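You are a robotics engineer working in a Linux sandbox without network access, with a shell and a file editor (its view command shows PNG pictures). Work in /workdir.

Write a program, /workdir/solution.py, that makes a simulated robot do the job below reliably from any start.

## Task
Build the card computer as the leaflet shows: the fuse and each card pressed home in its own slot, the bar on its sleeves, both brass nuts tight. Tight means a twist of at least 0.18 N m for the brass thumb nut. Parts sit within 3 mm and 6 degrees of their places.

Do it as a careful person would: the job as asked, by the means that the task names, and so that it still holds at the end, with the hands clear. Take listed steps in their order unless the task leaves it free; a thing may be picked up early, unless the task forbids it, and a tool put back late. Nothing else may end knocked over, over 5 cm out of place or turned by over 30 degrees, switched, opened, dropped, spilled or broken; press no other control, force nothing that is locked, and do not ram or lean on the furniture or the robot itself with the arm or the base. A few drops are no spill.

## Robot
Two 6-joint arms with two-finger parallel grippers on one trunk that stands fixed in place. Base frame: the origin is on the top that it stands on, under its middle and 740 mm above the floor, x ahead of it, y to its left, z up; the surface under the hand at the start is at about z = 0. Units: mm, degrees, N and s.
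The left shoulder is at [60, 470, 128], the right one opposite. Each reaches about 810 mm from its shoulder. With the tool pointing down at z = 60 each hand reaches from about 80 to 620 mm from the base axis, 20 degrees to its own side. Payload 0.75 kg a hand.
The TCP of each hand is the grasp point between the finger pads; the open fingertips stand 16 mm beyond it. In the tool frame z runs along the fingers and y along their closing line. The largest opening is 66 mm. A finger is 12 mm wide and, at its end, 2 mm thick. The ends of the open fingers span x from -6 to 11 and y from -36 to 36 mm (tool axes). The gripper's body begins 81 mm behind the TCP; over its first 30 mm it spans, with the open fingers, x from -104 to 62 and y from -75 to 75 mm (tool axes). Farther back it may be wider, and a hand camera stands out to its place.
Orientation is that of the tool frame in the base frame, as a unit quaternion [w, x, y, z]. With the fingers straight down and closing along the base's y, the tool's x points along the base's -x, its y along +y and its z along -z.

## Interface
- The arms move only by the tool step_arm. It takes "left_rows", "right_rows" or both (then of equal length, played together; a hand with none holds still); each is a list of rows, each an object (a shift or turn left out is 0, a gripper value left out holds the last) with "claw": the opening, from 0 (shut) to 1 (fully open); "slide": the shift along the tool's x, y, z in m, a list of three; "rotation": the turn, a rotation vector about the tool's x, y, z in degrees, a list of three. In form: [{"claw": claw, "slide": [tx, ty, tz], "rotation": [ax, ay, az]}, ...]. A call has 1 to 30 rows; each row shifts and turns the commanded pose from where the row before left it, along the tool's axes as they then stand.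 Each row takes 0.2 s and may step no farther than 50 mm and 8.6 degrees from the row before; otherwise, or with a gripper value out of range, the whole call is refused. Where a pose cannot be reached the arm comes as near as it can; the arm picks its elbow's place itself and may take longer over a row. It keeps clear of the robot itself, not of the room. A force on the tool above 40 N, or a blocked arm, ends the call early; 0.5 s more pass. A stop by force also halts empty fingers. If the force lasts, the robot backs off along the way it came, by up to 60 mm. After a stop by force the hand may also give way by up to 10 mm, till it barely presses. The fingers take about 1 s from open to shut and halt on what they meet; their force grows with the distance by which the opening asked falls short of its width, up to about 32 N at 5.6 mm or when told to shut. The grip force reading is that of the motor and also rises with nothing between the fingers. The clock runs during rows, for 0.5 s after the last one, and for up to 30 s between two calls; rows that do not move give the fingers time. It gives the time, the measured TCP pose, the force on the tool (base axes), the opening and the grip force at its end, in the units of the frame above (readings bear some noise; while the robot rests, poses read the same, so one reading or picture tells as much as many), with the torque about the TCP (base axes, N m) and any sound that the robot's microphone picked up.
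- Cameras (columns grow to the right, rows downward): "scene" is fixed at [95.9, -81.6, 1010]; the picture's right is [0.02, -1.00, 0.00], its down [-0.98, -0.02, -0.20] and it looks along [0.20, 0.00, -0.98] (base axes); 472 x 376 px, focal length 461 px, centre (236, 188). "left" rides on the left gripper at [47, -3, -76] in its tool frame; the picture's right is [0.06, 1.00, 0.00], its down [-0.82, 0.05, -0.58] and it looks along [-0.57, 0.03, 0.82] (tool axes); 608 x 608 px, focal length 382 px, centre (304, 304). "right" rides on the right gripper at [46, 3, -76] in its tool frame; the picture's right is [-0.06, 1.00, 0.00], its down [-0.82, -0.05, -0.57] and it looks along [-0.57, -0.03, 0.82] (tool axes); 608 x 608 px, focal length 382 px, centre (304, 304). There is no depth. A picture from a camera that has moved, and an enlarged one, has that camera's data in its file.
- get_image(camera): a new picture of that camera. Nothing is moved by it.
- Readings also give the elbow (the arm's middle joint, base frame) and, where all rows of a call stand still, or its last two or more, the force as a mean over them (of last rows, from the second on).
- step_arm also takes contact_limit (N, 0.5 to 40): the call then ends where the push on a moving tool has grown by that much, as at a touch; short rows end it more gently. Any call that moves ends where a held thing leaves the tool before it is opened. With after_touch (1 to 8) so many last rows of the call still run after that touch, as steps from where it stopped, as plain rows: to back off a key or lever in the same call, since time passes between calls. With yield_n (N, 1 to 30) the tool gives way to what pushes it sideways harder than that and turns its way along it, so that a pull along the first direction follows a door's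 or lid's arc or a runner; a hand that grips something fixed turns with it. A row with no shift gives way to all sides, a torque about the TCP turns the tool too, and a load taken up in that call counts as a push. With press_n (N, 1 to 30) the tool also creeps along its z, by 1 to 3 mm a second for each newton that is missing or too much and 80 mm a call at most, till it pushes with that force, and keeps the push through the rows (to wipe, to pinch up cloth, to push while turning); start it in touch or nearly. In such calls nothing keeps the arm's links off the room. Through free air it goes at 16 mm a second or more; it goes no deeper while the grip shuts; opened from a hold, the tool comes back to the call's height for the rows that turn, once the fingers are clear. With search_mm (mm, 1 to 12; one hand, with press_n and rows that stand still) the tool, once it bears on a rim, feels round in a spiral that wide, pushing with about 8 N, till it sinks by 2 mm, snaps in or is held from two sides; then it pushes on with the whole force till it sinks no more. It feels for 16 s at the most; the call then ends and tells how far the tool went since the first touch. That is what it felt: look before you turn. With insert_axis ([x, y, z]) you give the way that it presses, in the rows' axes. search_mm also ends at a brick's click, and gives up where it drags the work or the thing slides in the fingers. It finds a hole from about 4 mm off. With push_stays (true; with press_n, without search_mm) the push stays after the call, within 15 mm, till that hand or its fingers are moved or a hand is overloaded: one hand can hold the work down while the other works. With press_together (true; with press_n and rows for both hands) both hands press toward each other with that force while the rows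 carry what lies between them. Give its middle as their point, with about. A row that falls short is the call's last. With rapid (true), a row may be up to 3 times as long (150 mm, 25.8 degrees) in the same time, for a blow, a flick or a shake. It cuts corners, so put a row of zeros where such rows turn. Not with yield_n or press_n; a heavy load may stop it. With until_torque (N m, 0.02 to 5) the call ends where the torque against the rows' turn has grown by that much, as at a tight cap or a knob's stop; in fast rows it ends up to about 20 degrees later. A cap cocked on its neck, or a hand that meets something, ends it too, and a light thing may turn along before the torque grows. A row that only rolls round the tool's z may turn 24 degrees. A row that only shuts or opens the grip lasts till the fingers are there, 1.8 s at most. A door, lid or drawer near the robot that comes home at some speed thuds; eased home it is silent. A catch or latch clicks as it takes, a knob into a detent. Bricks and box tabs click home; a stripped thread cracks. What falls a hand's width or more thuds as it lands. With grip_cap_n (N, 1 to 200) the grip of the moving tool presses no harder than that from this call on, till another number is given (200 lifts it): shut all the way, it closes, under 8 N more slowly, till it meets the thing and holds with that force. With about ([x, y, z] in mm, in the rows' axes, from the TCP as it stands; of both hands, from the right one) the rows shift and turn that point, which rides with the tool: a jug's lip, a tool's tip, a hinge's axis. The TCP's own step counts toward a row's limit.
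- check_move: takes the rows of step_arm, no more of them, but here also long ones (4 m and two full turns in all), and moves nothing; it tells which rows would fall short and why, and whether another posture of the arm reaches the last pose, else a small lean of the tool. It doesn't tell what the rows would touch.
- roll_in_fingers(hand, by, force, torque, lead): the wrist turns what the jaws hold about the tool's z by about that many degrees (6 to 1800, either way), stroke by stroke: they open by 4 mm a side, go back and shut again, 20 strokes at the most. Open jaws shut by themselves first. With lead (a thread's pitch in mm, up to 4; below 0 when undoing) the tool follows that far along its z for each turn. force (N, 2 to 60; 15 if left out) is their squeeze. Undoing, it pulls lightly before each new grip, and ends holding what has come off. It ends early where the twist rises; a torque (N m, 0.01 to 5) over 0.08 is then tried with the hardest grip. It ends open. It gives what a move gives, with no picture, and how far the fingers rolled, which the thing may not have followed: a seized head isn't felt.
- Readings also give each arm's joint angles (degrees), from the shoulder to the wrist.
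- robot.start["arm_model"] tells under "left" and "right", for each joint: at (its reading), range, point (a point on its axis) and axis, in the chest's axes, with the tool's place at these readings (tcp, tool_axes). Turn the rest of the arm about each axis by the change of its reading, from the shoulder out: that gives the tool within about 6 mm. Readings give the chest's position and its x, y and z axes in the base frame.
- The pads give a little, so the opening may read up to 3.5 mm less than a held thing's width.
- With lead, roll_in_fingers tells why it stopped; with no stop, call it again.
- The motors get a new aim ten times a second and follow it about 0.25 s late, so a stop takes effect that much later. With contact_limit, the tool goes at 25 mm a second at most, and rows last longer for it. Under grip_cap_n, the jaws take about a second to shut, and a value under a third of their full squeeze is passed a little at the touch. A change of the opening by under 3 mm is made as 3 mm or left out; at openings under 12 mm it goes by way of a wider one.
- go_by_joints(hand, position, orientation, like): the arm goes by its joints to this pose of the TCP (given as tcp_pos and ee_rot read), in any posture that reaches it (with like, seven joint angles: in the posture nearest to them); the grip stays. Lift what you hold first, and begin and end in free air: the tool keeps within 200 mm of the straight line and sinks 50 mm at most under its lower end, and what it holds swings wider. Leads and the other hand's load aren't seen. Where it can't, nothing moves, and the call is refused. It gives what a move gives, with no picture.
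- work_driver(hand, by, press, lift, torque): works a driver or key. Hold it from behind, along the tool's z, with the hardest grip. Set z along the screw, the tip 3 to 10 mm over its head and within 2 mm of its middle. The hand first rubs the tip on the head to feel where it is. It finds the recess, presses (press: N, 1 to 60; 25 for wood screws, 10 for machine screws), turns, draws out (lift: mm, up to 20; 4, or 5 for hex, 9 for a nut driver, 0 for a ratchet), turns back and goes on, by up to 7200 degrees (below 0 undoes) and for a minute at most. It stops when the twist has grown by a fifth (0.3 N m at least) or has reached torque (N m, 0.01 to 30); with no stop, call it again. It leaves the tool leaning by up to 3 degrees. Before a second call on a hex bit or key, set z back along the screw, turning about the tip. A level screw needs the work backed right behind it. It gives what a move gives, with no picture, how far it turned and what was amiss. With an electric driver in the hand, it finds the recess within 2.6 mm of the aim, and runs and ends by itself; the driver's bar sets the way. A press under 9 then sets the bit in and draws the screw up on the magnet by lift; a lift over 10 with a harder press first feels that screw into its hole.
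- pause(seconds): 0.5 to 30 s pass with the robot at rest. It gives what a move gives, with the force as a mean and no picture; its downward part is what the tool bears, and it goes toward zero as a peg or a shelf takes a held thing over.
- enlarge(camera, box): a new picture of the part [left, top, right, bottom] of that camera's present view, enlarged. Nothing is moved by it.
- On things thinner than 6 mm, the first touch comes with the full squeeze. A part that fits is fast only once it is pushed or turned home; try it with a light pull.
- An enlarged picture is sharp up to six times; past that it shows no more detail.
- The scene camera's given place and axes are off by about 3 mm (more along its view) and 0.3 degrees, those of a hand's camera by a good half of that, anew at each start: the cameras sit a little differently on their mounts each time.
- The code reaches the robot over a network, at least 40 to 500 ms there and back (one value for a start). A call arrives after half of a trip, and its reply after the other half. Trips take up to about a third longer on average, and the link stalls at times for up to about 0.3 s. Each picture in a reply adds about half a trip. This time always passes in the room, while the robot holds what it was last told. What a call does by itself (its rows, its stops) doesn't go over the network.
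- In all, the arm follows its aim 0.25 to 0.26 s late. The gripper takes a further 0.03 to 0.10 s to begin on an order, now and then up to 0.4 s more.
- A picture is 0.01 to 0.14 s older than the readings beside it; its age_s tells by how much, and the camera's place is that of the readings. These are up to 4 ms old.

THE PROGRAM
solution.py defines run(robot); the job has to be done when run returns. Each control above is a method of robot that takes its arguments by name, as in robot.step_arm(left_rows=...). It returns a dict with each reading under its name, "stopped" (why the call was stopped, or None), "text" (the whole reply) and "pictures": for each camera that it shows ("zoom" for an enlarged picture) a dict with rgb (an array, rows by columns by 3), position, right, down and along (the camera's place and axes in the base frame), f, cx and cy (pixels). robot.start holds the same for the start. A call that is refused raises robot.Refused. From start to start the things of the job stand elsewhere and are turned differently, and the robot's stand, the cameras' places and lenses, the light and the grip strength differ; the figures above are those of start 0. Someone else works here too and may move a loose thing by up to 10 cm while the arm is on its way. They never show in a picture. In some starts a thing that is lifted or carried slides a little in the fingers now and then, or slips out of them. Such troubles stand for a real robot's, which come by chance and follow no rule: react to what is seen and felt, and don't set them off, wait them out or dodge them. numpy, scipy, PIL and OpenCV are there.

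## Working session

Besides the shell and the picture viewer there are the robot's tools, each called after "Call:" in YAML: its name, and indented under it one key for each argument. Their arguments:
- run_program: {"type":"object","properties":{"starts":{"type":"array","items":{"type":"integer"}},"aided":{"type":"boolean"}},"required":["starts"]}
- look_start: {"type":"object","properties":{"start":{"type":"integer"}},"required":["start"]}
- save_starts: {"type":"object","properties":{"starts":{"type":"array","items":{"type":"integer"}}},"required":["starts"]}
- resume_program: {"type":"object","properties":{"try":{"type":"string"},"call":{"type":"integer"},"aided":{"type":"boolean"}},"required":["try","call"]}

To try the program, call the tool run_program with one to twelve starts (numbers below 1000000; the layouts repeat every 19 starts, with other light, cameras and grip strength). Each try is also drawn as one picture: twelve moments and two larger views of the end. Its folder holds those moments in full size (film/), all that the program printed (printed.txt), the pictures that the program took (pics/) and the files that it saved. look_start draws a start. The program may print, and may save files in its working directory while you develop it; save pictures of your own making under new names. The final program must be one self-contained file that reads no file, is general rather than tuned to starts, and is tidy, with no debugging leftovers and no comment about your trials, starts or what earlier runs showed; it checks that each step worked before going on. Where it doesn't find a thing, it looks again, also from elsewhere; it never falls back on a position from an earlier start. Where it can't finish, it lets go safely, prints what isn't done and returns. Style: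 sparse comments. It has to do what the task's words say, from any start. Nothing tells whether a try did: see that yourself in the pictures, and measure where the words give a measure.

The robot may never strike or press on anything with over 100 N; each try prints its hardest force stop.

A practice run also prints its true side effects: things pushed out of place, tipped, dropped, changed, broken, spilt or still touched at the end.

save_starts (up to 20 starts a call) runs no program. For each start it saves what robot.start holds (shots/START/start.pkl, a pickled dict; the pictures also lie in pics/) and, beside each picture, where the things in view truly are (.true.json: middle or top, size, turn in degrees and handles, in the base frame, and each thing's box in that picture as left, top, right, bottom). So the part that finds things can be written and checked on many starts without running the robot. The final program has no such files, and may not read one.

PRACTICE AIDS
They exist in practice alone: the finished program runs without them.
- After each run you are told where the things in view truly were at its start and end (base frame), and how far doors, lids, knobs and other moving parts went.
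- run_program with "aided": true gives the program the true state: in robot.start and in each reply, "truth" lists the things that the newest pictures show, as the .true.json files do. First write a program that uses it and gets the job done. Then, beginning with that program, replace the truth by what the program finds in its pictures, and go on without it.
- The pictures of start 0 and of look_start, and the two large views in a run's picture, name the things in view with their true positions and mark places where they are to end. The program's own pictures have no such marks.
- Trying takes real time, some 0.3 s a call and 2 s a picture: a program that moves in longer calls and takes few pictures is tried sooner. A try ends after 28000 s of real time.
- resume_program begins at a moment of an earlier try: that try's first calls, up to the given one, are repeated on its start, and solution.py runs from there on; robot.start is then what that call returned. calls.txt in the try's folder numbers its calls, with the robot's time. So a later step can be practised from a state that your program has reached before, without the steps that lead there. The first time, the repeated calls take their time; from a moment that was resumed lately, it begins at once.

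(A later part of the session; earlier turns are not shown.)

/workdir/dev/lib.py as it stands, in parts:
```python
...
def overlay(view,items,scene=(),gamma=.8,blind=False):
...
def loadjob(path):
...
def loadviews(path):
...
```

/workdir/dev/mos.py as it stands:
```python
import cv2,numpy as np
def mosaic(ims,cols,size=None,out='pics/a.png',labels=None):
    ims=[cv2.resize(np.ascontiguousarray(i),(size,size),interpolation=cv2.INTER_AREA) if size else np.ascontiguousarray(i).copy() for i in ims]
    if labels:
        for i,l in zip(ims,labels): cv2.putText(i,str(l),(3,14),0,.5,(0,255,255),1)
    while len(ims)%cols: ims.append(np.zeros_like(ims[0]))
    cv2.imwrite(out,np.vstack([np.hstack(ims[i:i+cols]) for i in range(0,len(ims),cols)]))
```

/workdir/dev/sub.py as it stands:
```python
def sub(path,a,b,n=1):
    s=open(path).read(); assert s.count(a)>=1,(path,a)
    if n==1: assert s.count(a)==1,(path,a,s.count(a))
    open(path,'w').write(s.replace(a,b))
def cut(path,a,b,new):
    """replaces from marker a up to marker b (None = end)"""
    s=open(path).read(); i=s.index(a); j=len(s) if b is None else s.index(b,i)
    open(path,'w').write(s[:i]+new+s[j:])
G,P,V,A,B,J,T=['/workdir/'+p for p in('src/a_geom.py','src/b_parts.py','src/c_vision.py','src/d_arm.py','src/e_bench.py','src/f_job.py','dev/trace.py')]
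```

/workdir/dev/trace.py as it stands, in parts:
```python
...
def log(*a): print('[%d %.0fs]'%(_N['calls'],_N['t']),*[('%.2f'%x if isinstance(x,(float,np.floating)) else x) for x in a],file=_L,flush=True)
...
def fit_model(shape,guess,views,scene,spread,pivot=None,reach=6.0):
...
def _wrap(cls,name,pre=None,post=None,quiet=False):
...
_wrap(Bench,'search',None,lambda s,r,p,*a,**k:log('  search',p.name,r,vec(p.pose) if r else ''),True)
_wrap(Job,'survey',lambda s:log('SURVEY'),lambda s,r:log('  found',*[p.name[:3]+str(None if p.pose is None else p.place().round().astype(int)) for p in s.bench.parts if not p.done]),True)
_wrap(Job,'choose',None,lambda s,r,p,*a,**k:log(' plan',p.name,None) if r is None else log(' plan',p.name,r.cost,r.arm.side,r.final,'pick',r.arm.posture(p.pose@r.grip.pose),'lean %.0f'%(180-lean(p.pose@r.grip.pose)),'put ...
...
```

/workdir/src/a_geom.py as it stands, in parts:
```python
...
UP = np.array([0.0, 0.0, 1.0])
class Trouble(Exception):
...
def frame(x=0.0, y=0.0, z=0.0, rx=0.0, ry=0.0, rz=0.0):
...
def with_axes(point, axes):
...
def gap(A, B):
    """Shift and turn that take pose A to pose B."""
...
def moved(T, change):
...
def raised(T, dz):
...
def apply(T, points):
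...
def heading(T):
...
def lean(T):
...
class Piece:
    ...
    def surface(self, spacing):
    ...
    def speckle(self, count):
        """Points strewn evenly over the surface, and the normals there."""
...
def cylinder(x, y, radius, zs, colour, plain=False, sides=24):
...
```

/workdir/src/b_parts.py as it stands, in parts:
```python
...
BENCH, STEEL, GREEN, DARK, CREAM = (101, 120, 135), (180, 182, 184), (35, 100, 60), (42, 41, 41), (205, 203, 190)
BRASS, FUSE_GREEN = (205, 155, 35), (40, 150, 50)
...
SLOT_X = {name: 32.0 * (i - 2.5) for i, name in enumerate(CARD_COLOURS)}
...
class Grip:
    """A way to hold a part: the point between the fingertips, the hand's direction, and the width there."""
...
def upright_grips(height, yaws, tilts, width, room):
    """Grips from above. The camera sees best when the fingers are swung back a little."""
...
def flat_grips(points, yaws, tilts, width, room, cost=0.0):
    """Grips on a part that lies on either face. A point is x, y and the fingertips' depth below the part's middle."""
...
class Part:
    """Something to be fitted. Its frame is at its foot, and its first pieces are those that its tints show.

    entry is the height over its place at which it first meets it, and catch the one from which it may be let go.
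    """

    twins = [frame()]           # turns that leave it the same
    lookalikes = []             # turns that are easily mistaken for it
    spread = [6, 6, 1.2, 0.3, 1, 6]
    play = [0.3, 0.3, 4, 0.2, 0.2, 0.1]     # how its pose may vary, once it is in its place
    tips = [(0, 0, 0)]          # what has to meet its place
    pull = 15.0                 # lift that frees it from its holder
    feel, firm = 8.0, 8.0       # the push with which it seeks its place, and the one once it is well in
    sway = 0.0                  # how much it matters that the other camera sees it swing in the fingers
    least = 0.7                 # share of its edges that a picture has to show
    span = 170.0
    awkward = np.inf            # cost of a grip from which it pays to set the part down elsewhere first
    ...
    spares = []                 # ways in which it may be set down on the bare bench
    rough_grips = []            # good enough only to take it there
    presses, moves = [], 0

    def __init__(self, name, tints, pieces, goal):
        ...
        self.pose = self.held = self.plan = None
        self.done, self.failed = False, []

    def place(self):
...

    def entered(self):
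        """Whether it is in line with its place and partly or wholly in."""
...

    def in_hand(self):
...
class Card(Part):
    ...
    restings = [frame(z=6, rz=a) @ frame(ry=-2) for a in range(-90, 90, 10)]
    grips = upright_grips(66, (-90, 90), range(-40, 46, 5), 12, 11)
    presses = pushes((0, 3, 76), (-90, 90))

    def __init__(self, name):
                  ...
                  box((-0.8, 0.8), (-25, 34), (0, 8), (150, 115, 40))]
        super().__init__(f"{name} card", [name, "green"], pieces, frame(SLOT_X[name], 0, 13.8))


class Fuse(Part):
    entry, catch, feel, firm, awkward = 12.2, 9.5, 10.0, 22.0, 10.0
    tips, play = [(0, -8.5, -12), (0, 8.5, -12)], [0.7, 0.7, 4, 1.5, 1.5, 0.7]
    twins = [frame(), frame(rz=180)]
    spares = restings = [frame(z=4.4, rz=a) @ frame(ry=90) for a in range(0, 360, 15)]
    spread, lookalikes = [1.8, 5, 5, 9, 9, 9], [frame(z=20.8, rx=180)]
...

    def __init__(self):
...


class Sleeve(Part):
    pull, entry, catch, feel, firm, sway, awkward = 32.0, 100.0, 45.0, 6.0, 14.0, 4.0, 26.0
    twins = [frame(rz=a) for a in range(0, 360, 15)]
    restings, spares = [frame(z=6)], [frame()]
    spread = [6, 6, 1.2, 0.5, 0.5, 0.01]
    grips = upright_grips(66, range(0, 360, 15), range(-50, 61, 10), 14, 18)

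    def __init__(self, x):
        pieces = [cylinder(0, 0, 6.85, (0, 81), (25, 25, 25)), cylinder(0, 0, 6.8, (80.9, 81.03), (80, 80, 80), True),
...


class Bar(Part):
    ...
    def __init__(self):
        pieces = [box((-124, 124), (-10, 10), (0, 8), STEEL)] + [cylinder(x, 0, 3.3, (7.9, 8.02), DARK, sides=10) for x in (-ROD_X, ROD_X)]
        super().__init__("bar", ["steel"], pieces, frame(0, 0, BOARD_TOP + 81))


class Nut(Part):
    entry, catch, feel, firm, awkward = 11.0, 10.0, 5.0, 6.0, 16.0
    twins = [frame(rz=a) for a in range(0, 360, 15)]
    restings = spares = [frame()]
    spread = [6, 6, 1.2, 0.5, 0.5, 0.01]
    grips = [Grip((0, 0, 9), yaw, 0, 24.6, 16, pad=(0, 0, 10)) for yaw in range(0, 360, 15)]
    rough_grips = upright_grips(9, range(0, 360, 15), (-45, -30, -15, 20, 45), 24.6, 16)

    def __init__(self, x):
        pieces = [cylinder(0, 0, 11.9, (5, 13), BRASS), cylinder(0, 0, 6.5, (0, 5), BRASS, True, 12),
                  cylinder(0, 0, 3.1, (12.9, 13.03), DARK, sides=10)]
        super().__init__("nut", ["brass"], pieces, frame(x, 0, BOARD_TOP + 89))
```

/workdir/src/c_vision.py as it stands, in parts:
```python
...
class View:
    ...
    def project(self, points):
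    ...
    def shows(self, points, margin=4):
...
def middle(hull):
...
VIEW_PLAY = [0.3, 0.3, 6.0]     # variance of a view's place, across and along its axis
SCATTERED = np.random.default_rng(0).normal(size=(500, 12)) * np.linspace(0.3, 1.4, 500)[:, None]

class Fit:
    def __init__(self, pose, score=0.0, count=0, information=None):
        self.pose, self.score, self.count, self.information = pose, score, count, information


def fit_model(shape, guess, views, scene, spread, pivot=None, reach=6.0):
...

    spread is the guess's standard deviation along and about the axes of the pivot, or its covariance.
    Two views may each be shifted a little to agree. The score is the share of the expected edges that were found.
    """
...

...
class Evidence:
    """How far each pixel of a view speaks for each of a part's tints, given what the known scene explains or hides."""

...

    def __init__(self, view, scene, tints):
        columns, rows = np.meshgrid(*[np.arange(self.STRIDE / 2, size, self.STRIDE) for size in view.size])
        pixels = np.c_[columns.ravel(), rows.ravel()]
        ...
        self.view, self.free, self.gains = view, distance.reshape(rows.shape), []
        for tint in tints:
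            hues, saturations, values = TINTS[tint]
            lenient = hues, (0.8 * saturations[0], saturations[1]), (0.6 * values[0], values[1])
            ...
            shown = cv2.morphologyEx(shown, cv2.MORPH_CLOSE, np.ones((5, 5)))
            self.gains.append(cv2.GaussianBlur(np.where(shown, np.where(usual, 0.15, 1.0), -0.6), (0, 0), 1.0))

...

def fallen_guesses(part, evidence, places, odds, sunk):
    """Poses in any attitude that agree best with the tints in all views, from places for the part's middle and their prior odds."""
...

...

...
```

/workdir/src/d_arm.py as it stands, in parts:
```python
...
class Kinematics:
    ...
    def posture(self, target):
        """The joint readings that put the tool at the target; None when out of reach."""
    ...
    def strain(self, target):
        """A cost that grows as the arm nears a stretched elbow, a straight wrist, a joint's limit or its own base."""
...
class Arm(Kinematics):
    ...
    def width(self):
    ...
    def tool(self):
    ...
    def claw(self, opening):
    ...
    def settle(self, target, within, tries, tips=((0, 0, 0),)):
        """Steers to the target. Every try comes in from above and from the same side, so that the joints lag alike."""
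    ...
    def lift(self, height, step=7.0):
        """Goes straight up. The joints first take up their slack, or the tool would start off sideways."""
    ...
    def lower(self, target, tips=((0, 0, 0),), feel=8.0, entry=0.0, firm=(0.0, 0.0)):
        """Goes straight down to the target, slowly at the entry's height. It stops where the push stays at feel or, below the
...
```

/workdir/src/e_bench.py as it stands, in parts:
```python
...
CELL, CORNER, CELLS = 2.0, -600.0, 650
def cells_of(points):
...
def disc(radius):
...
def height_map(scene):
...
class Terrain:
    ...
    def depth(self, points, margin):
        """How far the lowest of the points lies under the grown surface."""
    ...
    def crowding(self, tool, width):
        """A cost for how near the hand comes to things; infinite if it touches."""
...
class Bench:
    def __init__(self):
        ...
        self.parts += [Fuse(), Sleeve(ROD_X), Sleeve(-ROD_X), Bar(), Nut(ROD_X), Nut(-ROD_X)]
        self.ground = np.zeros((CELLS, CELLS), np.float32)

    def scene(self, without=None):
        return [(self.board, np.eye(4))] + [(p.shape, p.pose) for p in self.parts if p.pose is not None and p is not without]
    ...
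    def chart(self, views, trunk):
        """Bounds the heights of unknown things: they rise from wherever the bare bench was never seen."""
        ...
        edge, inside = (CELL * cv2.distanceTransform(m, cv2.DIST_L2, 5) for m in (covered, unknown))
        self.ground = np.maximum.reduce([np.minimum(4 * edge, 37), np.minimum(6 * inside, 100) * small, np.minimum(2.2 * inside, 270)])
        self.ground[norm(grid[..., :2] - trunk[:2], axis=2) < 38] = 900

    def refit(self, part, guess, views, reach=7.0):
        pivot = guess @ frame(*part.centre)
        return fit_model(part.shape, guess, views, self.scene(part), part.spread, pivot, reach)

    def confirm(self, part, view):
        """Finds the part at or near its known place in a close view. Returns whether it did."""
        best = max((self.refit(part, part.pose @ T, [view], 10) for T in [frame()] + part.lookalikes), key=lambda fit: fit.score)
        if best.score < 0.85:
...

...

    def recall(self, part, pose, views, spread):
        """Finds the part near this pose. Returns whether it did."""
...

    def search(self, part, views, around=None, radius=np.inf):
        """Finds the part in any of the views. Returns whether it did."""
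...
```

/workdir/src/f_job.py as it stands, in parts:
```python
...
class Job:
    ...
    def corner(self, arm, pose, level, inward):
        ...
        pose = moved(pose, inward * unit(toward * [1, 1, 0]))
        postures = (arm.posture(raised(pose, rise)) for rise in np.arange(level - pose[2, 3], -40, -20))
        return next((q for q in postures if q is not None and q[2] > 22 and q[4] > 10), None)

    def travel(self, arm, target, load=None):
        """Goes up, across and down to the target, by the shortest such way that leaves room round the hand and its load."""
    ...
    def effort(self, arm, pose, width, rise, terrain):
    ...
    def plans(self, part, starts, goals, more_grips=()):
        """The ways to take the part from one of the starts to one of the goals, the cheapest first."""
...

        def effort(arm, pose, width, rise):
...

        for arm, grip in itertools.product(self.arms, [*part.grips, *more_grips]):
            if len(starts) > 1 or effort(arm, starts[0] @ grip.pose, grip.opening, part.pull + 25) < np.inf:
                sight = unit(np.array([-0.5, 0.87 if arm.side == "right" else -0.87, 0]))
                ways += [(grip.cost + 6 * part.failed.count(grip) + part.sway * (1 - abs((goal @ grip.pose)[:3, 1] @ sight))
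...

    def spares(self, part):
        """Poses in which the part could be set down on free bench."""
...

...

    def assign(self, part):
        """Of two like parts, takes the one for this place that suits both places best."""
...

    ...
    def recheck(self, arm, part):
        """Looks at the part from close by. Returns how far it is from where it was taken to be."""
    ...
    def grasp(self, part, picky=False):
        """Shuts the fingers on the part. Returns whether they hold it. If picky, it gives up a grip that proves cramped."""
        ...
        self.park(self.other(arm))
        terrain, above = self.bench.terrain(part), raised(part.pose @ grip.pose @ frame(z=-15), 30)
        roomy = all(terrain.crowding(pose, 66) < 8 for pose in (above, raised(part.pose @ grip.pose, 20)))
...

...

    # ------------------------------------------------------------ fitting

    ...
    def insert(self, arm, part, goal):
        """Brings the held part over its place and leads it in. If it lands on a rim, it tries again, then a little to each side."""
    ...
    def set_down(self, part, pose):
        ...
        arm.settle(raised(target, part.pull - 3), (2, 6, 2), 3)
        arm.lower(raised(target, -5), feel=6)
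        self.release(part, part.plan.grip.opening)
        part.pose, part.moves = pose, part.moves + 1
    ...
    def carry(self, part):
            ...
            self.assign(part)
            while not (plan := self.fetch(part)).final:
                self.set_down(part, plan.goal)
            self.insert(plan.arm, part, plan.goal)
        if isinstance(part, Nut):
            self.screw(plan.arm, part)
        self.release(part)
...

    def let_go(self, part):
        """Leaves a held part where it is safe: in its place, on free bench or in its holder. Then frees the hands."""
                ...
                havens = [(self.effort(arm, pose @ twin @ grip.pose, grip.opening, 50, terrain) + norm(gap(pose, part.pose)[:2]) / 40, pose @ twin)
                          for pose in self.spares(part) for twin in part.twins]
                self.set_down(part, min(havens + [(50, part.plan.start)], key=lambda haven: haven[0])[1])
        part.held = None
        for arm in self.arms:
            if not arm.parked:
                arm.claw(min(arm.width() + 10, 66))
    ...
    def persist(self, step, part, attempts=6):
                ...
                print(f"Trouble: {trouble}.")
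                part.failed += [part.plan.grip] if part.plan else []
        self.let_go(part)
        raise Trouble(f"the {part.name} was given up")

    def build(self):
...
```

View /tmp/m.jpg

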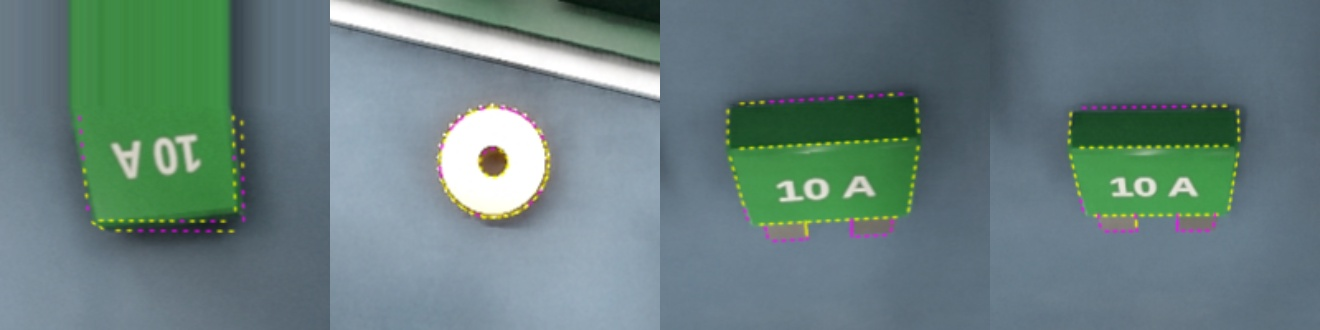

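```bash
cd /workdir/dev; cp -r ../src /tmp/src_042; cat > /tmp/ed3.py <<'EOF'
from sub import *
# parts
sub(P,'''    twins = [frame()]           # turns that leave it the same
    lookalikes = []             # turns that are easily mistaken for it
''','''    twins = [frame()]           # turns that leave it the same
    flips = [frame()]           # and those that do so end for end
    lookalikes = []             # turns that are easily mistaken for it
    mixups = []                 # more of these, once it has fallen
''')
sub(P,'''    rough_grips = []            # good enough only to take it there
    presses, moves = [], 0
''','''    tumbles = []                # lists of further ways, which lead to those
    rough_grips = []            # good enough only to take it there
    presses, moves = [], 0
    loose = False               # whether it may lie anyhow
''')
sub(P,'''        self.done, self.failed = False, []
''','''        self.done, self.failed, self.last = False, [], np.zeros(3)
''')
sub(P,'''    def entered(self):''','''    def leeway(self):
        """How far its pose may be from the one that it is taken to have."""
        return np.maximum(self.spread, np.multiply([3, 3, 3, 5, 5, 0], self.loose))

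    def righted(self):
        """The pose in which the fingers are to take it."""
        return self.pose

    def levelled(self, pose):
        """The same pose; if the part is round and lies over, it is spun so that its y axis is level."""
        if len(self.twins) < 3 or abs(pose[2, 2]) > 0.98:
            return pose
        return pose @ frame(rz=np.degrees(np.arctan2(pose[2, 1], pose[2, 0])))

    def entered(self):''')
sub(P,'''    grips = upright_grips(66, (-90, 90), range(-40, 46, 5), 12, 11)
''','''    spares, mixups = [frame(z=1, rz=a) @ frame(ry=b) for a in range(0, 360, 30) for b in (-85, 85)], [frame(rz=180)]
    grips = upright_grips(66, (-90, 90), range(-40, 46, 5), 12, 11) + flat_grips([(-69, 0, 5.5)], (0, 180), range(-60, 61, 5), 50, 15, 12.0)
''')
sub(P,'''        super().__init__(f"{name} card", [name, "green"], pieces, frame(SLOT_X[name], 0, 13.8))
''','''        super().__init__(f"{name} card", [name, "green"], pieces, frame(SLOT_X[name], 0, 13.8))

    def righted(self):
        """Upright: held at the lean with which it rests in a groove, it could jam there and lift the holder."""
        return frame(*apply(self.pose, 15 * UP), rz=heading(self.pose)) @ frame(z=-15) if lean(self.pose) < 6 else self.pose
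''')
sub(P,'''    pull, entry, catch, feel, firm, sway, awkward = 32.0, 100.0, 45.0, 6.0, 14.0, 4.0, 26.0
    twins = [frame(rz=a) for a in range(0, 360, 15)]
    restings, spares = [frame(z=6)], [frame()]
''','''    pull, entry, catch, feel, firm, sway, awkward, home = 32.0, 100.0, 45.0, 6.0, 14.0, 4.0, 26.0, 4.0
    twins, flips = [frame(rz=a) for a in range(0, 360, 15)], [frame(), frame(z=81, rx=180)]
    restings, spares, tumbles = [frame(z=6)], [frame()], [[frame(z=6.85, rz=a) @ frame(ry=90) for a in range(0, 360, 30)]]
''')
sub(P,'''    grips = upright_grips(66, range(0, 360, 15), range(-50, 61, 10), 14, 18)
''','''    grips = upright_grips(66, range(0, 360, 15), range(-50, 61, 10), 14, 18)
    rough_grips = flat_grips([(x, 0, 6.3) for x in (-15, -40, -66)], (0, 180), range(-30, 31, 15), 14, 14, 6.0)
''')
sub(P,'''    twins = [frame(), frame(rz=180)]
    restings = [frame(z=14, rz=a)''','''    twins, flips = [frame(), frame(rz=180)], [frame(), frame(z=8, rx=180)]
    restings = [frame(z=14, rz=a)''')
sub(P,'''    entry, catch, feel, firm, awkward = 11.0, 10.0, 5.0, 6.0, 16.0''','''    entry, catch, feel, firm, awkward = 11.0, 7.5, 5.0, 6.0, 16.0''')
sub(P,'''    restings = spares = [frame()]
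    spread = [6, 6, 1.2, 0.5, 0.5, 0.01]
''','''    restings = spares = [frame()]
    mixups = [frame(z=13, rx=180), frame(z=18, rx=180)]
    tumbles = [[frame(z=11.9, rz=a) @ frame(ry=90) for a in range(0, 360, 30)], mixups[:1]]
    spread = [6, 6, 1.2, 0.5, 0.5, 0.01]
''')
sub(P,'''    rough_grips = upright_grips(9, range(0, 360, 15), (-45, -30, -15, 20, 45), 24.6, 16)
''','''    rough_grips = [Grip((0, 0, 9 if tilt <= 90 else 7), yaw, tilt, 24.6, 16, abs((tilt + 90) % 180 - 90) / 25)
                   for yaw in range(0, 360, 15) for tilt in (-55, -40, -20, 20, 35, 40, 90, 125, 130, 155, 180, 215, 220)]
''')
sub(P,"cylinder(0, 0, 6.5, (0, 5), BRASS, True, 12),\n                  cylinder(0, 0, 3.1, (12.9, 13.03), DARK, sides=10)]",
      "cylinder(0, 0, 6.5, (0, 5), BRASS, sides=16),\n                  cylinder(0, 0, 3.1, (-0.03, 13.03), DARK, sides=10)]")
sub(P,"cylinder(x, 0, 3.3, (7.9, 8.02), DARK, sides=10)","cylinder(x, 0, 3.3, (-0.02, 8.02), DARK, sides=10)")
# vision
cut(V,"def fallen_guesses",None,'''class Hunt:
    """Looks for a part in any attitude, by how its poses agree with the tints in all views and with the heights of the scene."""

    def __init__(self, part, views, scene, heights):
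        self.part, self.heights = part, heights
        self.evidence = [Evidence(view, scene, part.tints) for view in views]
        self.speckles = [piece.speckle(60) for piece in part.shape.pieces[:len(part.tints)]]

    def scores(self, turns, middles):
        """For each view the agreement of each pose and, last, a penalty for sinking into things."""
        scores = 0.0
        for k, (points, normals) in enumerate(self.speckles):
            points, normals = (points - self.part.centre) @ turns.transpose(0, 2, 1) + middles[:, None], normals @ turns.transpose(0, 2, 1)
            sunk = np.clip(self.heights(points) - points[..., 2] - 1, 0, 4)
            scores += np.mean([e.votes(points, k, normals) for e in self.evidence] + [-sunk], axis=2)
        return scores

    def score(self, pose):
        return self.scores(pose[None, :3, :3], apply(pose, [self.part.centre]))[:, 0]

    def best_views(self, pose):
        return [self.evidence[k].view for k in np.argsort(-self.score(pose)[:-1])[:3]]

    def guesses(self, places, odds):
        """Poses grown from the likeliest places for the part's middle."""
        random, votes = np.random.default_rng(0), odds + sum(e.votes(places) for e in self.evidence)
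        for _ in range(6):
            seed = places[votes.argmax()]
            votes[norm(places - seed, axis=1) < 16] = -np.inf
            turns, middles = Rotation.random(1000, random).as_matrix(), np.tile(seed, (1000, 1))
            for size in np.geomspace(16, 1.5, 14):
                best = np.tile(np.argsort(-self.scores(turns, middles).sum(0))[:20], 20)
                jolt = random.normal(0, size, (400, 6)) * (random.random((400, 6)) < 0.5)
                jolt[:20], jolt[320:] = 0, np.eye(6)[random.integers(3, 6, 80)] * random.uniform(-180, 180, (80, 1))
                middles = middles[best] + (turns[best] @ (jolt[:, :3] * self.part.extent)[..., None])[..., 0]
                turns = turns[best] @ Rotation.from_rotvec(jolt[:, 3:], degrees=True).as_matrix()
            best = self.scores(turns, middles).sum(0).argmax()
            yield with_axes(middles[best], turns[best].T) @ frame(*-self.part.centre)
''')
# bench
sub(B,'''        self.ground = np.zeros((CELLS, CELLS), np.float32)
''','''        self.ground = np.zeros((CELLS, CELLS), np.float32)
        self.clutter = np.ones((CELLS, CELLS), bool)        # where something high has stood all along
''')
sub(B,'''        self.ground = np.maximum.reduce([np.minimum(4 * edge, 37), np.minimum(6 * inside, 100) * small, np.minimum(2.2 * inside, 270)])
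        self.ground[norm(grid[..., :2] - trunk[:2], axis=2) < 38] = 900
''','''        propped = cv2.dilate(height_map(lying[1:]), disc(6)) > 18
        self.ground = np.maximum.reduce([np.minimum(4 * edge, 37), np.minimum(6 * inside, 100) * small, np.minimum(2.2 * inside, 270),
                                         np.float32(8) * propped])
        self.ground[norm(grid[..., :2] - trunk[:2], axis=2) < 38] = 900
        self.clutter &= self.ground > 40

    def flatten(self, part):
        """Takes what lies low round the part to be no higher than its underside, and so leaves it to be felt."""
        around = (cv2.dilate(height_map([(part.shape, part.pose)]), disc(50)) > 0) & ~self.clutter
        self.ground[around] = np.minimum(self.ground[around], max(apply(part.pose, part.shape.points)[:, 2].min() - 4, 0))
''')
sub(B,'''        return fit_model(part.shape, guess, views, self.scene(part), part.spread, pivot, reach)
''','''        fit = fit_model(part.shape, guess, views, self.scene(part), part.leeway(), pivot, reach)
        fit.pose = part.levelled(fit.pose)
        return fit
''')
cut(B,"        best = max((self.refit(part, part.pose @ T, [view], 10)","    def recall",'''        fits = [self.refit(part, part.pose @ T, [view], 10) for T in [frame()] + part.lookalikes + part.mixups * part.loose]
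        best = max(fits, key=lambda fit: fit.score + 0.02 * (fit is fits[0]))
        if best.score < 0.85:
            shifts = [(x, y, 0) for x in (-10, 0, 10) for y in (-10, 0, 10) if x or y]
            guess = best.pose if best.score > part.least else part.pose
            best = max([best] + [self.refit(part, moved(guess, shift), [view], 8) for shift in shifts], key=lambda fit: fit.score)
        found = best.score > part.least - 0.12 * (norm(apply(best.pose, part.centre) - part.place()) < 5)
        if found:
            part.pose = best.pose
        return found or self.search(part, [view], part.place(), 130)

    def find_parts(self, views):
        """Finds every part that is not yet fitted: in its place, where its colour shows, where it last was, or fallen over."""
        last = {part: (part.pose, part.pose is not None and part.entered()) for part in self.parts if not part.done}
        for part in last:
            part.last, part.pose = part.last if part.pose is None else part.place(), None
        for part, (pose, entered) in last.items():
            if not (entered and self.recall(part, pose, views, part.play)) and not self.search(part, views) and pose is not None:
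                self.recall(part, pose, views, part.spread)
        for part in sorted(last, key=lambda part: part.pose is not None):
            if not self.clutter.all() and (part.pose is None or (part.loose and not part.entered())):
                self.hunt(part, views)

    def hunt(self, part, views):
        """Looks for the part in any attitude. A pose that it was given already stands unless another is clearly better."""
        heights = cv2.erode(height_map(self.scene(part)), disc(2))
        hunt = Hunt(part, views, self.scene(part), lambda points: heights[tuple(np.moveaxis(cells_of(points), -1, 0))])
        places = np.mgrid[-330:270:6, -350:480:6, 4:110:6].reshape(3, -1).T.astype(float)
        places = places[~self.clutter[tuple(cells_of(places).T)]]
        guess = max(hunt.guesses(places, -norm(places[:, :2] - part.last[:2], axis=1) / 150), key=lambda pose: hunt.score(pose).sum())
        if hunt.score(guess).sum() > max(0.4, 0 if part.pose is None else 1.3 * hunt.score(part.pose).sum()):
            part.loose = True
            fits = [self.refit(part, guess @ T, hunt.best_views(guess)) for T in [frame()] + part.lookalikes + part.mixups]
            part.pose = max(fits, key=lambda fit: fit.score * hunt.score(fit.pose)[:-1].sum()).pose

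''')
# job
sub(J,'''        postures = (arm.posture(raised(pose, rise)) for rise in np.arange(level - pose[2, 3], -40, -20))
        return next((q for q in postures if q is not None and q[2] > 22 and q[4] > 10), None)
''','''        postures = ((rise, arm.posture(raised(pose, rise))) for rise in np.arange(level - pose[2, 3], -40, -20))
        return next((q for rise, q in postures if q is not None and q[2] > (31 if rise > 0 else 22) and q[4] > 10), None)
''')
sub(J,'''            if len(starts) > 1 or effort(arm, starts[0] @ grip.pose, grip.opening, part.pull + 25) < np.inf:
''','''            if (min((start @ grip.pose)[2, 2] for start in starts[:30]) < -0.55 if len(starts) > 1
                    else starts and effort(arm, starts[0] @ grip.pose, grip.opening, part.pull + 25) < np.inf):
''')
cut(J,"    def spares(self, part):","    def assign",'''    def spares(self, part, attitudes):
        """Poses in which the part could be set down on free bench."""
        terrain, base = self.bench.terrain(part), self.arms[0].base(self.arms[0].errors)
        spots = [apply(base, (x, y, 0)) * [1, 1, 0] for x in range(110, 440, 45) for y in range(-380, 260, 45)]
        footprint = np.vstack([part.surface[::4], part.centre + [[15, 15, 0], [15, -15, 0], [-15, 15, 0], [-15, -15, 0]]])
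        poses = [frame(*spot) @ attitude for spot in spots for attitude in attitudes]
        return [pose for pose in poses if terrain.depth(apply(pose, footprint) * [1, 1, 0], 20) <= 0]

    def choose(self, part, aside=False):
        """A plan that takes the part to its place or else, as a first step, to a free spot from where one does."""
        goals = [part.goal @ twin for twin in part.twins]
        direct = [] if aside else self.plans(part, [part.pose], goals)[:1]
        if part.spares and not (direct and (direct[0].cost < part.awkward or part.moves > 1)):
            tried = set()
            for later in self.plans(part, self.spares(part, part.spares), goals):
                if len(tried) > 60 or (direct and later.cost > direct[0].cost - 6):
                    break
                if id(later.start) not in tried:
                    tried.add(id(later.start))
                    for first in self.plans(part, [part.pose], [later.start @ twin for twin in part.twins], part.rough_grips)[:1]:
                        if not direct or first.cost < direct[0].cost - 4:
                            return first._replace(final=False)
        return direct[0] if direct else None

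    def choose_loose(self, part):
        """A plan for a part that lies as it fell. It may take either end for the top, or just lay the part down better."""
        for flatten in (False, True):
            if flatten:
                self.bench.flatten(part)
            options = []
            for part.pose in [part.pose @ flip for flip in part.flips[::-1]]:
                options += [plan for plan in [self.choose(part)] if plan]
            if options:
                best = min(options, key=lambda plan: plan.cost + 10 * (not plan.final))
                part.pose = best.start
                return best
            for attitudes in part.tumbles:
                poses = self.spares(part, attitudes)
                goals = [pose @ twin for pose in poses[::len(poses) // 60 * 6 + 1] for twin in part.twins]
                for plan in self.plans(part, [part.pose], goals, part.rough_grips)[:1]:
                    return plan._replace(final=False)
        return None

''')
cut(J,"        terrain, above = self.bench.terrain(part), raised(part.pose @ grip.pose @ frame(z=-15), 30)","    # ------------------------------------------------------------ fitting",'''
        def target(rise=0.0):
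            return raised(part.righted() @ grip.pose, rise)

        terrain, above = self.bench.terrain(part), target(30) @ frame(z=-15)
        roomy = all(terrain.crowding(pose, 66) < 8 for pose in (above, target(20)))
        arm.claw(66 if roomy else grip.opening)
        self.travel(arm, above if roomy else target(35))
        if self.recheck(arm, part) > 16 or (picky and terrain.crowding(target(), grip.opening) == np.inf):
            return False
        arm.settle(target(24), (1.5, 6, 1.2), 3)
        change = self.recheck(arm, part)
        if change > 16:
            return False
        if change > 3:
            arm.settle(target(24), (1.5, 6, 1.2), 3)
        arm.claw(grip.opening)
        if arm.lower(target()) < 3:
            arm.claw(0)
            if -4 < arm.width() - grip.width < 2:
                part.held = inv(arm.tool()) @ part.righted()
                part.held[1, 3] = inv(grip.pose)[1, 3]
                return True
        elif part.loose:
            part.failed += [other for other in part.grips + part.rough_grips if norm(gap(other.pose, grip.pose)) < 18]
        arm.claw(grip.opening)
        arm.lift(35)
        return False

    def fetch(self, part, aside=False):
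        """Picks the part up. Returns the plan that goes with the grip."""
        part.plan = None
        for attempt in range(5):
            plan = self.choose_loose(part) if part.loose and not aside else self.choose(part, aside)
            if plan is None and part.plan and norm(gap(part.plan.start, part.pose)) < 12:
                plan = part.plan
            part.plan = plan
            if self.grasp(part, picky=not attempt):
                part.plan = plan._replace(start=part.righted())
                plan.arm.lift(part.entry + 12 if part.entered() else part.pull)
                if not part.in_hand():
                    raise Trouble(f"the {part.name} slipped out")
                return plan
        raise Trouble(f"the {part.name} could not be picked up")

''')
sub(J,'''        arm.lower(raised(target, -5), feel=6)
''','''        if arm.lower(raised(target, -5), feel=6, entry=part.pull, firm=(11, 6)) > 11 and pose is not part.plan.start:
            self.bench.ground = np.maximum(self.bench.ground, height_map([(part.shape, pose)]))
            raise Trouble(f"the spot for the {part.name} is not free")
''')
sub(J,'''            while not (plan := self.fetch(part)).final:
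                self.set_down(part, plan.goal)
''','''            while not (plan := self.fetch(part)).final:
                self.set_down(part, plan.goal)
                if part.moves % 6 == 0:
                    raise Trouble(f"the {part.name} doesn't come to lie well")
''')
sub(J,"for pose in self.spares(part) for twin in part.twins]","for pose in self.spares(part, part.spares) for twin in part.twins]")
sub(J,'''        part.held = None
        for arm in self.arms:
            if not arm.parked:''','''        elif part.held is not None:
            part.pose = part.plan.arm.tool() @ part.held
            self.doubt(part)
        part.held = None
        for arm in self.arms:
            if not arm.parked:''')
sub(J,'''    def let_go(self, part):''','''    def doubt(self, part):
        for other in self.bench.parts:
            other.loose |= other.name == part.name

    def let_go(self, part):''')
sub(J,'''                part.failed += [part.plan.grip] if part.plan else []
''','''                part.failed += [part.plan.grip] if part.plan else []
                if attempt:
                    self.doubt(part)
''')
sub(T,"_wrap(Job,'survey',","""_wrap(Bench,'hunt',lambda s,p,v:_N.update(p=p.pose,t0=time.time()),lambda s,r,p,v:log('  hunt',p.name,'%.0fs'%(time.time()-_N['t0']),'kept' if p.pose is _N['p'] else 'new',None if p.pose is None else (p.place().round(),round(lean(p.pose)))),True)
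_wrap(Job,'survey',""")
EOF
PYTHONPATH=. python3 /tmp/ed3.py; cat > /tmp/t.py <<'EOF'
import sys; sys.path.insert(0,'/workdir/dev')
from lib import *
def go(run,jobf,k,views,loose):
    job=loadjob(f'{run}/{jobf}.pkl'); b=job.bench; b.clutter=b.ground>40; p=b.parts[k]; p.loose=loose
    V=loadviews(f'{run}/{views}.pkl'); t=time.time(); b.find_parts(V); t1=time.time()-t
    b.chart(V,job.arms[0].base(job.arms[0].errors)[:3,3])
    print(run,p.name,'%.0fs'%t1,p.loose,p.pose is not None and (p.place().round(1),round(lean(p.pose))))
    if p.pose is None: return []
    t=time.time(); pl=job.choose_loose(p); print('  plan %.0fs'%(time.time()-t),pl and (round(pl.cost,1),pl.arm.side,pl.final,pl.grip.width,round(180-lean(p.pose@pl.grip.pose)),round(180-lean(pl.goal@pl.grip.pose)),round(lean(pl.goal))))
    vs=sorted([v for v in V if v.shows(p.place()[None],40).any()],key=lambda v:norm(v.pose[:3,3]-p.place()))[:4]; S=150 if k<6 else 60
    return [cv2.resize(cv2.getRectSubPix(overlay(v,[(p.shape,p.pose)],b.scene(p)),(S,S),tuple(map(float,v.project(apply(p.pose,p.focus))[0]))),(250,250)) for v in (vs*4)[:4]]
from multiprocessing import Pool
with Pool(4) as P: R=P.starmap(go,[('039_start49','job_i1',1,'views2',True),('042_start66','job_i4',4,'views2',False),('042_start59','job_i11',11,'views2',True),('042_start64','job_i10',10,'views3',True)])
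cv2.imwrite('/tmp/m.jpg',np.vstack([np.hstack(r) for r in R if r]))
EOF
nproc; python3 /tmp/t.py
```

```text
2multiprocessing.pool.RemoteTraceback: 
"""
Traceback (most recent call last):
  File "/tmp/t.py", line 5, in go
    V=loadviews(f'{run}/{views}.pkl'); t=time.time(); b.find_parts(V); t1=time.time()-t
                                                      ~~~~~~~~~~~~^^^
  File "/workdir/src/e_bench.py", line 126, in find_parts
    self.hunt(part, views)
    ~~~~~~~~~^^^^^^^^^^^^^
  File "/workdir/src/e_bench.py", line 137, in hunt
    fits = [self.refit(part, guess @ T, hunt.best_views(guess)) for T in [frame()] + part.lookalikes + part.mixups]
            ~~~~~~~~~~^^^^^^^^^^^^^^^^^^^^^^^^^^^^^^^^^^^^^^^^^
  File "/workdir/src/e_bench.py", line 99, in refit
    fit = fit_model(part.shape, guess, views, self.scene(part), part.leeway(), pivot, reach)
  File "/workdir/src/c_vision.py", line 201, in fit_model
    starts += sorted(SCATTERED[:, :len(x)] @ np.linalg.cholesky(inv(prior)).T, key=lambda d: -merit(d, radius / 7))[:12]
                     ~~~~~~~~~~~~~~~~~~~~~~^~~~~~~~~~~~~~~~~~~~~~~~~~~~~~~~~~
ValueError: matmul: Input operand 1 has a mismatch in its core dimension 0, with gufunc signature (n?,k),(k,m?)->(n?,m?) (size 15 is different from 12)
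"""

The above exception was the direct cause of the following exception:

Traceback (most recent call last):
  File "/tmp/t.py", line 13, in <module>
    with Pool(4) as P: R=P.starmap(go,[('039_start49','job_i1',1,'views2',True),('042_start66','job_i4',4,'views2',False),('042_start59','job_i11',11,'views2',True),('042_start64','job_i10',10,'views3',True)])
                         ~~~~~~~~~^^^^^^^^^^^^^^^^^^^^^^^^^^^^^^^^^^^^^^^^^^^^^^^^^^^^^^^^^^^^^^^^^^^^^^^^^^^^^^^^^^^^^^^^^^^^^^^^^^^^^^^^^^^^^^^^^^^^^^^^^^^^^^^^^^^^^^^^^^^^^^^^^^^^^^^^^^^^^^^^^^^^^^^^^^^^^^^
ValueError: matmul: Input operand 1 has a mismatch in its core dimension 0, with gufunc signature (n?,k),(k,m?)->(n?,m?) (size 15 is different from 12)
```

```bash
cd /workdir/dev; cp /tmp/t.py t26.py; sed -i 's/Pool(4)/Pool(2)/' t26.py; sed -i 's/normal(size=(500, 12))/normal(size=(500, 15))/' ../src/c_vision.py; sed -i 's/Two views may each be shifted a little to agree/Several views may each be shifted a little to agree/' ../src/c_vision.py; OMP_NUM_THREADS=1 python3 t26.py 2>&1 | tail -20 | cut -c1-200
```

```text
042_start66 memory card 16s True (array([-250.2,  149.7,    3.9]), 86)
  plan 2s (np.float64(20.9), 'right', False, 50, 2, 0, 85)
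042_start64 nut 8s True (array([-19. , 364.8,  11.7]), 17)
  plan 4s None
039_start49 sound card 17s True (array([ 36.6, -13.2,  94. ]), 31)
  plan 0s (np.float64(19.6), 'right', True, 50, 51, 40, 0)
042_start59 nut 8s True (array([ -3.9, 341.3,  13.3]), 147)
  plan 6s None
```

View /tmp/m.jpg

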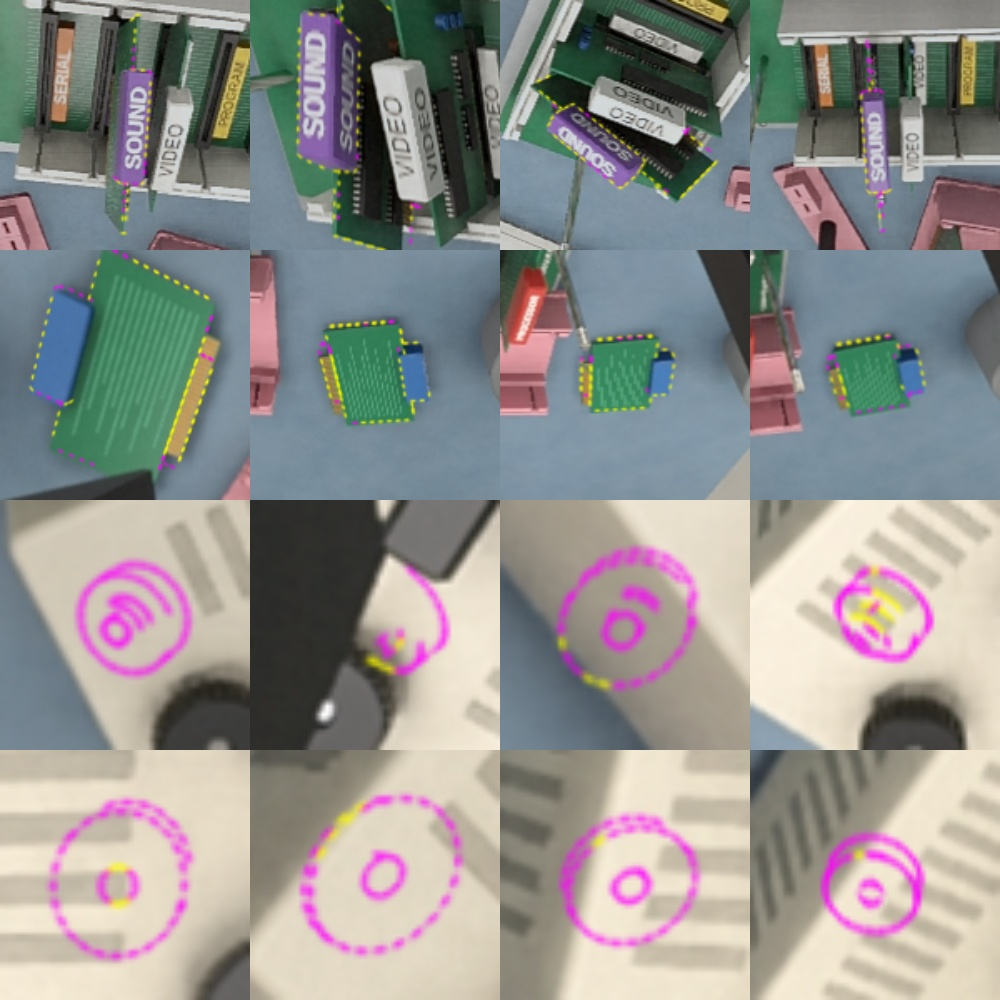

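```bash
cd /workdir/dev; cat > /tmp/ed4.py <<'EOF'
from sub import *
sub(V,'''    def __init__(self, view, scene, tints):
        columns''','''    def __init__(self, view, scene, part):
        columns''')
sub(V,'''        for tint in tints:
            hues, saturations''','''        for tint, piece in zip(part.tints, part.shape.pieces):
            hues, saturations''')
sub(V,'''            self.gains.append(cv2.GaussianBlur(np.where(shown''','''            wider = np.ones((int(2 * np.median(np.ptp(piece.points, axis=0))),) * 2)
            usual |= cv2.dilate(cv2.morphologyEx(shown, cv2.MORPH_OPEN, wider), np.ones((15, 15)))
            self.gains.append(cv2.GaussianBlur(np.where(shown''')
sub(V,"Evidence(view, scene, part.tints) for","Evidence(view, scene, part) for")
sub(V,"given what the known scene explains or hides.","given what the known scene explains or hides. Patches too wide for the part count little.")
cut(B,"        places = places[~self.clutter","    def recall",'''        places = places[cv2.dilate(np.uint8(self.clutter), disc(12))[tuple(cells_of(places).T)] == 0]
        best, found = 0.2 if part.pose is None else max(0.2, hunt.score(part.pose).sum()), None
        for guess in hunt.guesses(places, -norm(places[:, :2] - part.last[:2], axis=1) / 150):
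            for turn in ([frame()] + part.lookalikes + part.mixups) * int(hunt.score(guess).sum() > best):
                fit = self.refit(part, guess @ turn, hunt.best_views(guess), loose=True)
                merit = fit.score * hunt.score(fit.pose).sum()
                if fit.score > 0.4 and merit > best:
                    best, found = merit, fit.pose
        if found is not None:
            part.pose, part.loose = found, True

''')
sub(B,'''    def refit(self, part, guess, views, reach=7.0):
        pivot = guess @ frame(*part.centre)
        fit = fit_model(part.shape, guess, views, self.scene(part), part.leeway(), pivot, reach)
''','''    def refit(self, part, guess, views, reach=7.0, loose=False):
        spread = np.maximum(part.spread, [3, 3, 3, 5, 5, 0]) if loose or part.loose else part.spread
        fit = fit_model(part.shape, guess, views, self.scene(part), spread, guess @ frame(*part.centre), reach)
''')
cut(P,"    def leeway","    def righted","")
EOF
PYTHONPATH=. python3 /tmp/ed4.py; sed -i "s/\[('039_start49.*\])$/[('042_start59','job_i11',11,'views2',True),('042_start64','job_i10',10,'views3',True),('042_start59','job_i11',11,'views3',True),('042_start62','job_i11',11,'views3',True)])/" t26.py; OMP_NUM_THREADS=1 python3 t26.py 2>&1 | tail -20 | cut -c1-200
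```

```text
042_start59 nut 9s True (array([-152.1,   12.6,    5.5]), 180)
  plan 9s (np.float64(2.8), 'right', False, 24.6, 35, 35, 180)
042_start62 nut 9s True (array([-156.3,  -19.7,    8.4]), 2)
  plan 1s (np.float64(2.1), 'right', False, 24.6, 18, 20, 0)
042_start64 nut 9s True (array([-212. ,   11.5,    7.9]), 177)
  plan 5s (np.float64(0.2), 'right', False, 24.6, 3, 0, 180)
042_start59 nut 8s True (array([-152.3,   13. ,    5.2]), 179)
  plan 9s (np.float64(2.8), 'right', False, 24.6, 36, 35, 180)
```

View /tmp/m.jpg

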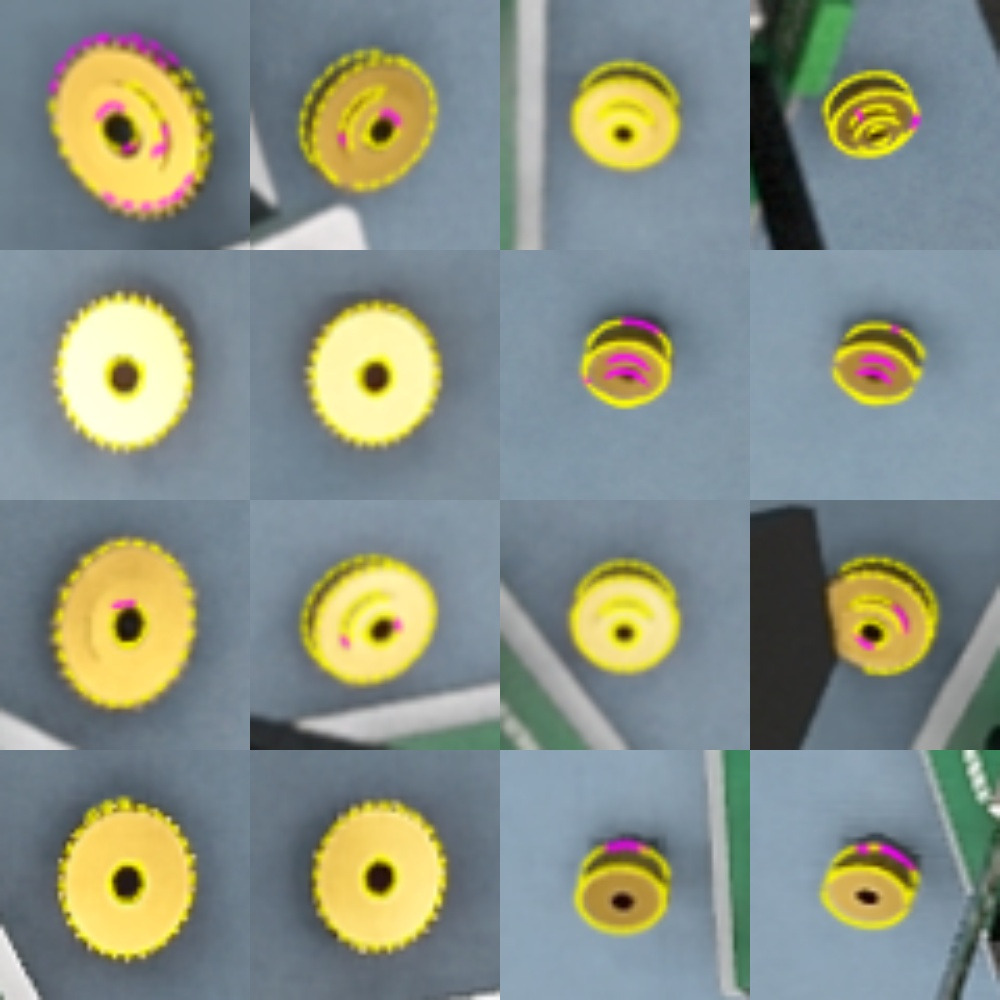

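```bash
cd /workdir/dev; cat > /tmp/ed5.py <<'EOF'
from sub import *
sub(V,'''        self.pose, self.score, self.count, self.information = pose, score, count, information
''','''        self.pose, self.score, self.count, self.information = pose, score, count, information
        self.support = (score - 0.6) * count
''')
sub(B,"best = max(fits, key=lambda fit: fit.score + 0.02 * (fit is fits[0]))","best = max(fits, key=lambda fit: fit.support + 1.5 * (fit is fits[0]) if fit.count else -np.inf)")
sub(B,'''            for turn in ([frame()] + part.lookalikes + part.mixups) * int(hunt.score(guess).sum() > best):
                fit = self.refit(part, guess @ turn, hunt.best_views(guess), loose=True)
''','''            if hunt.score(guess).sum() > best:
                fits = [self.refit(part, guess @ T, hunt.best_views(guess), loose=True) for T in [frame()] + part.lookalikes + part.mixups]
                fit = max(fits, key=lambda fit: fit.support)
''')
sub(V,"np.argsort(-self.score(pose)[:-1])[:3]]","np.argsort(-self.score(pose)[:-1])[:4]]")
sub(V,"size=(500, 15)","size=(500, 18)")
EOF
PYTHONPATH=. python3 /tmp/ed5.py; cat > /tmp/t.py <<'EOF'
import sys; sys.path.insert(0,'/workdir/dev')
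from lib import *
job=loadjob('042_start64/job_i10.pkl'); b=job.bench; p=b.parts[10]; ter=b.terrain(p); a=job.arms[0]
for xy in ((-212,11),(-100,-150),(-130,130)):
  for name,T in (('down',frame(*xy,13,rx=180)),('rim',frame(*xy,11.9)@frame(ry=90))):
    for t in (-55,-40,35,40,90,125,130,215,220):
        G=[g for g,(y,tt) in zip(p.rough_grips,itertools.product(range(0,360,15),(-55,-40,-20,20,35,40,90,125,130,155,180,215,220))) if tt==t]
        P=[T@g.pose for g in G] if name=='down' else [frame(*xy,rz=r)@frame(-xy[0],-xy[1])@T@g.pose for r in range(0,360,30) for g in G[::12]]
        P=[q for q in P if q[2,2]<-.4]
        if P: print(name,t,'%.0f/%.0f/%.0f'%(min(a.strain(q) for q in P),min(ter.crowding(q,40) for q in P),min(job.effort(a,q,40,40,ter) for q in P)),end='  ')
    print()
EOF
python3 /tmp/t.py;  OMP_NUM_THREADS=1 python3 t26.py 2>&1 | tail -20 | cut -c1-200
```

```text
down 125 0/inf/inf  down 130 0/inf/inf  down 215 0/0/1  down 220 0/0/1  
rim -55 0/0/1  rim -40 0/0/3  rim 35 0/inf/inf  rim 40 0/inf/inf  rim 90 0/0/0  rim 125 0/0/1  rim 130 0/0/1  rim 215 0/inf/inf  rim 220 0/inf/inf  
down 125 0/inf/inf  down 130 0/inf/inf  down 215 0/0/1  down 220 0/0/1  
rim -55 0/0/1  rim -40 1/0/1  rim 35 0/inf/inf  rim 40 0/inf/inf  rim 90 0/0/0  rim 125 0/0/1  rim 130 0/0/1  rim 215 0/inf/inf  rim 220 0/inf/inf  
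down 125 0/inf/inf  down 130 0/inf/inf  down 215 0/inf/inf  down 220 0/inf/inf  
rim -55 0/inf/inf  rim -40 0/inf/inf  rim 35 0/inf/inf  rim 40 0/inf/inf  rim 90 0/inf/inf  rim 125 0/inf/inf  rim 130 0/inf/inf  rim 215 0/inf/inf  rim 220 0/inf/inf  
042_start64 nut 9s True (array([-211.7,   11.8,    8. ]), 2)
  plan 0s (np.float64(0.4), 'right', True, 24.6, 2, 0, 0)
042_start59 nut 8s True (array([-152.2,   13. ,    4.8]), 179)
  plan 9s (np.float64(2.8), 'right', False, 24.6, 36, 35, 180)
042_start59 nut 9s True (array([-152.1,   12.6,    5. ]), 179)
  plan 9s (np.float64(2.8), 'right', False, 24.6, 36, 35, 180)
042_start62 nut 9s True (array([-156.1,  -19.8,    8.1]), 1)
  plan 1s (np.float64(2.1), 'right', False, 24.6, 19, 20, 0)
```

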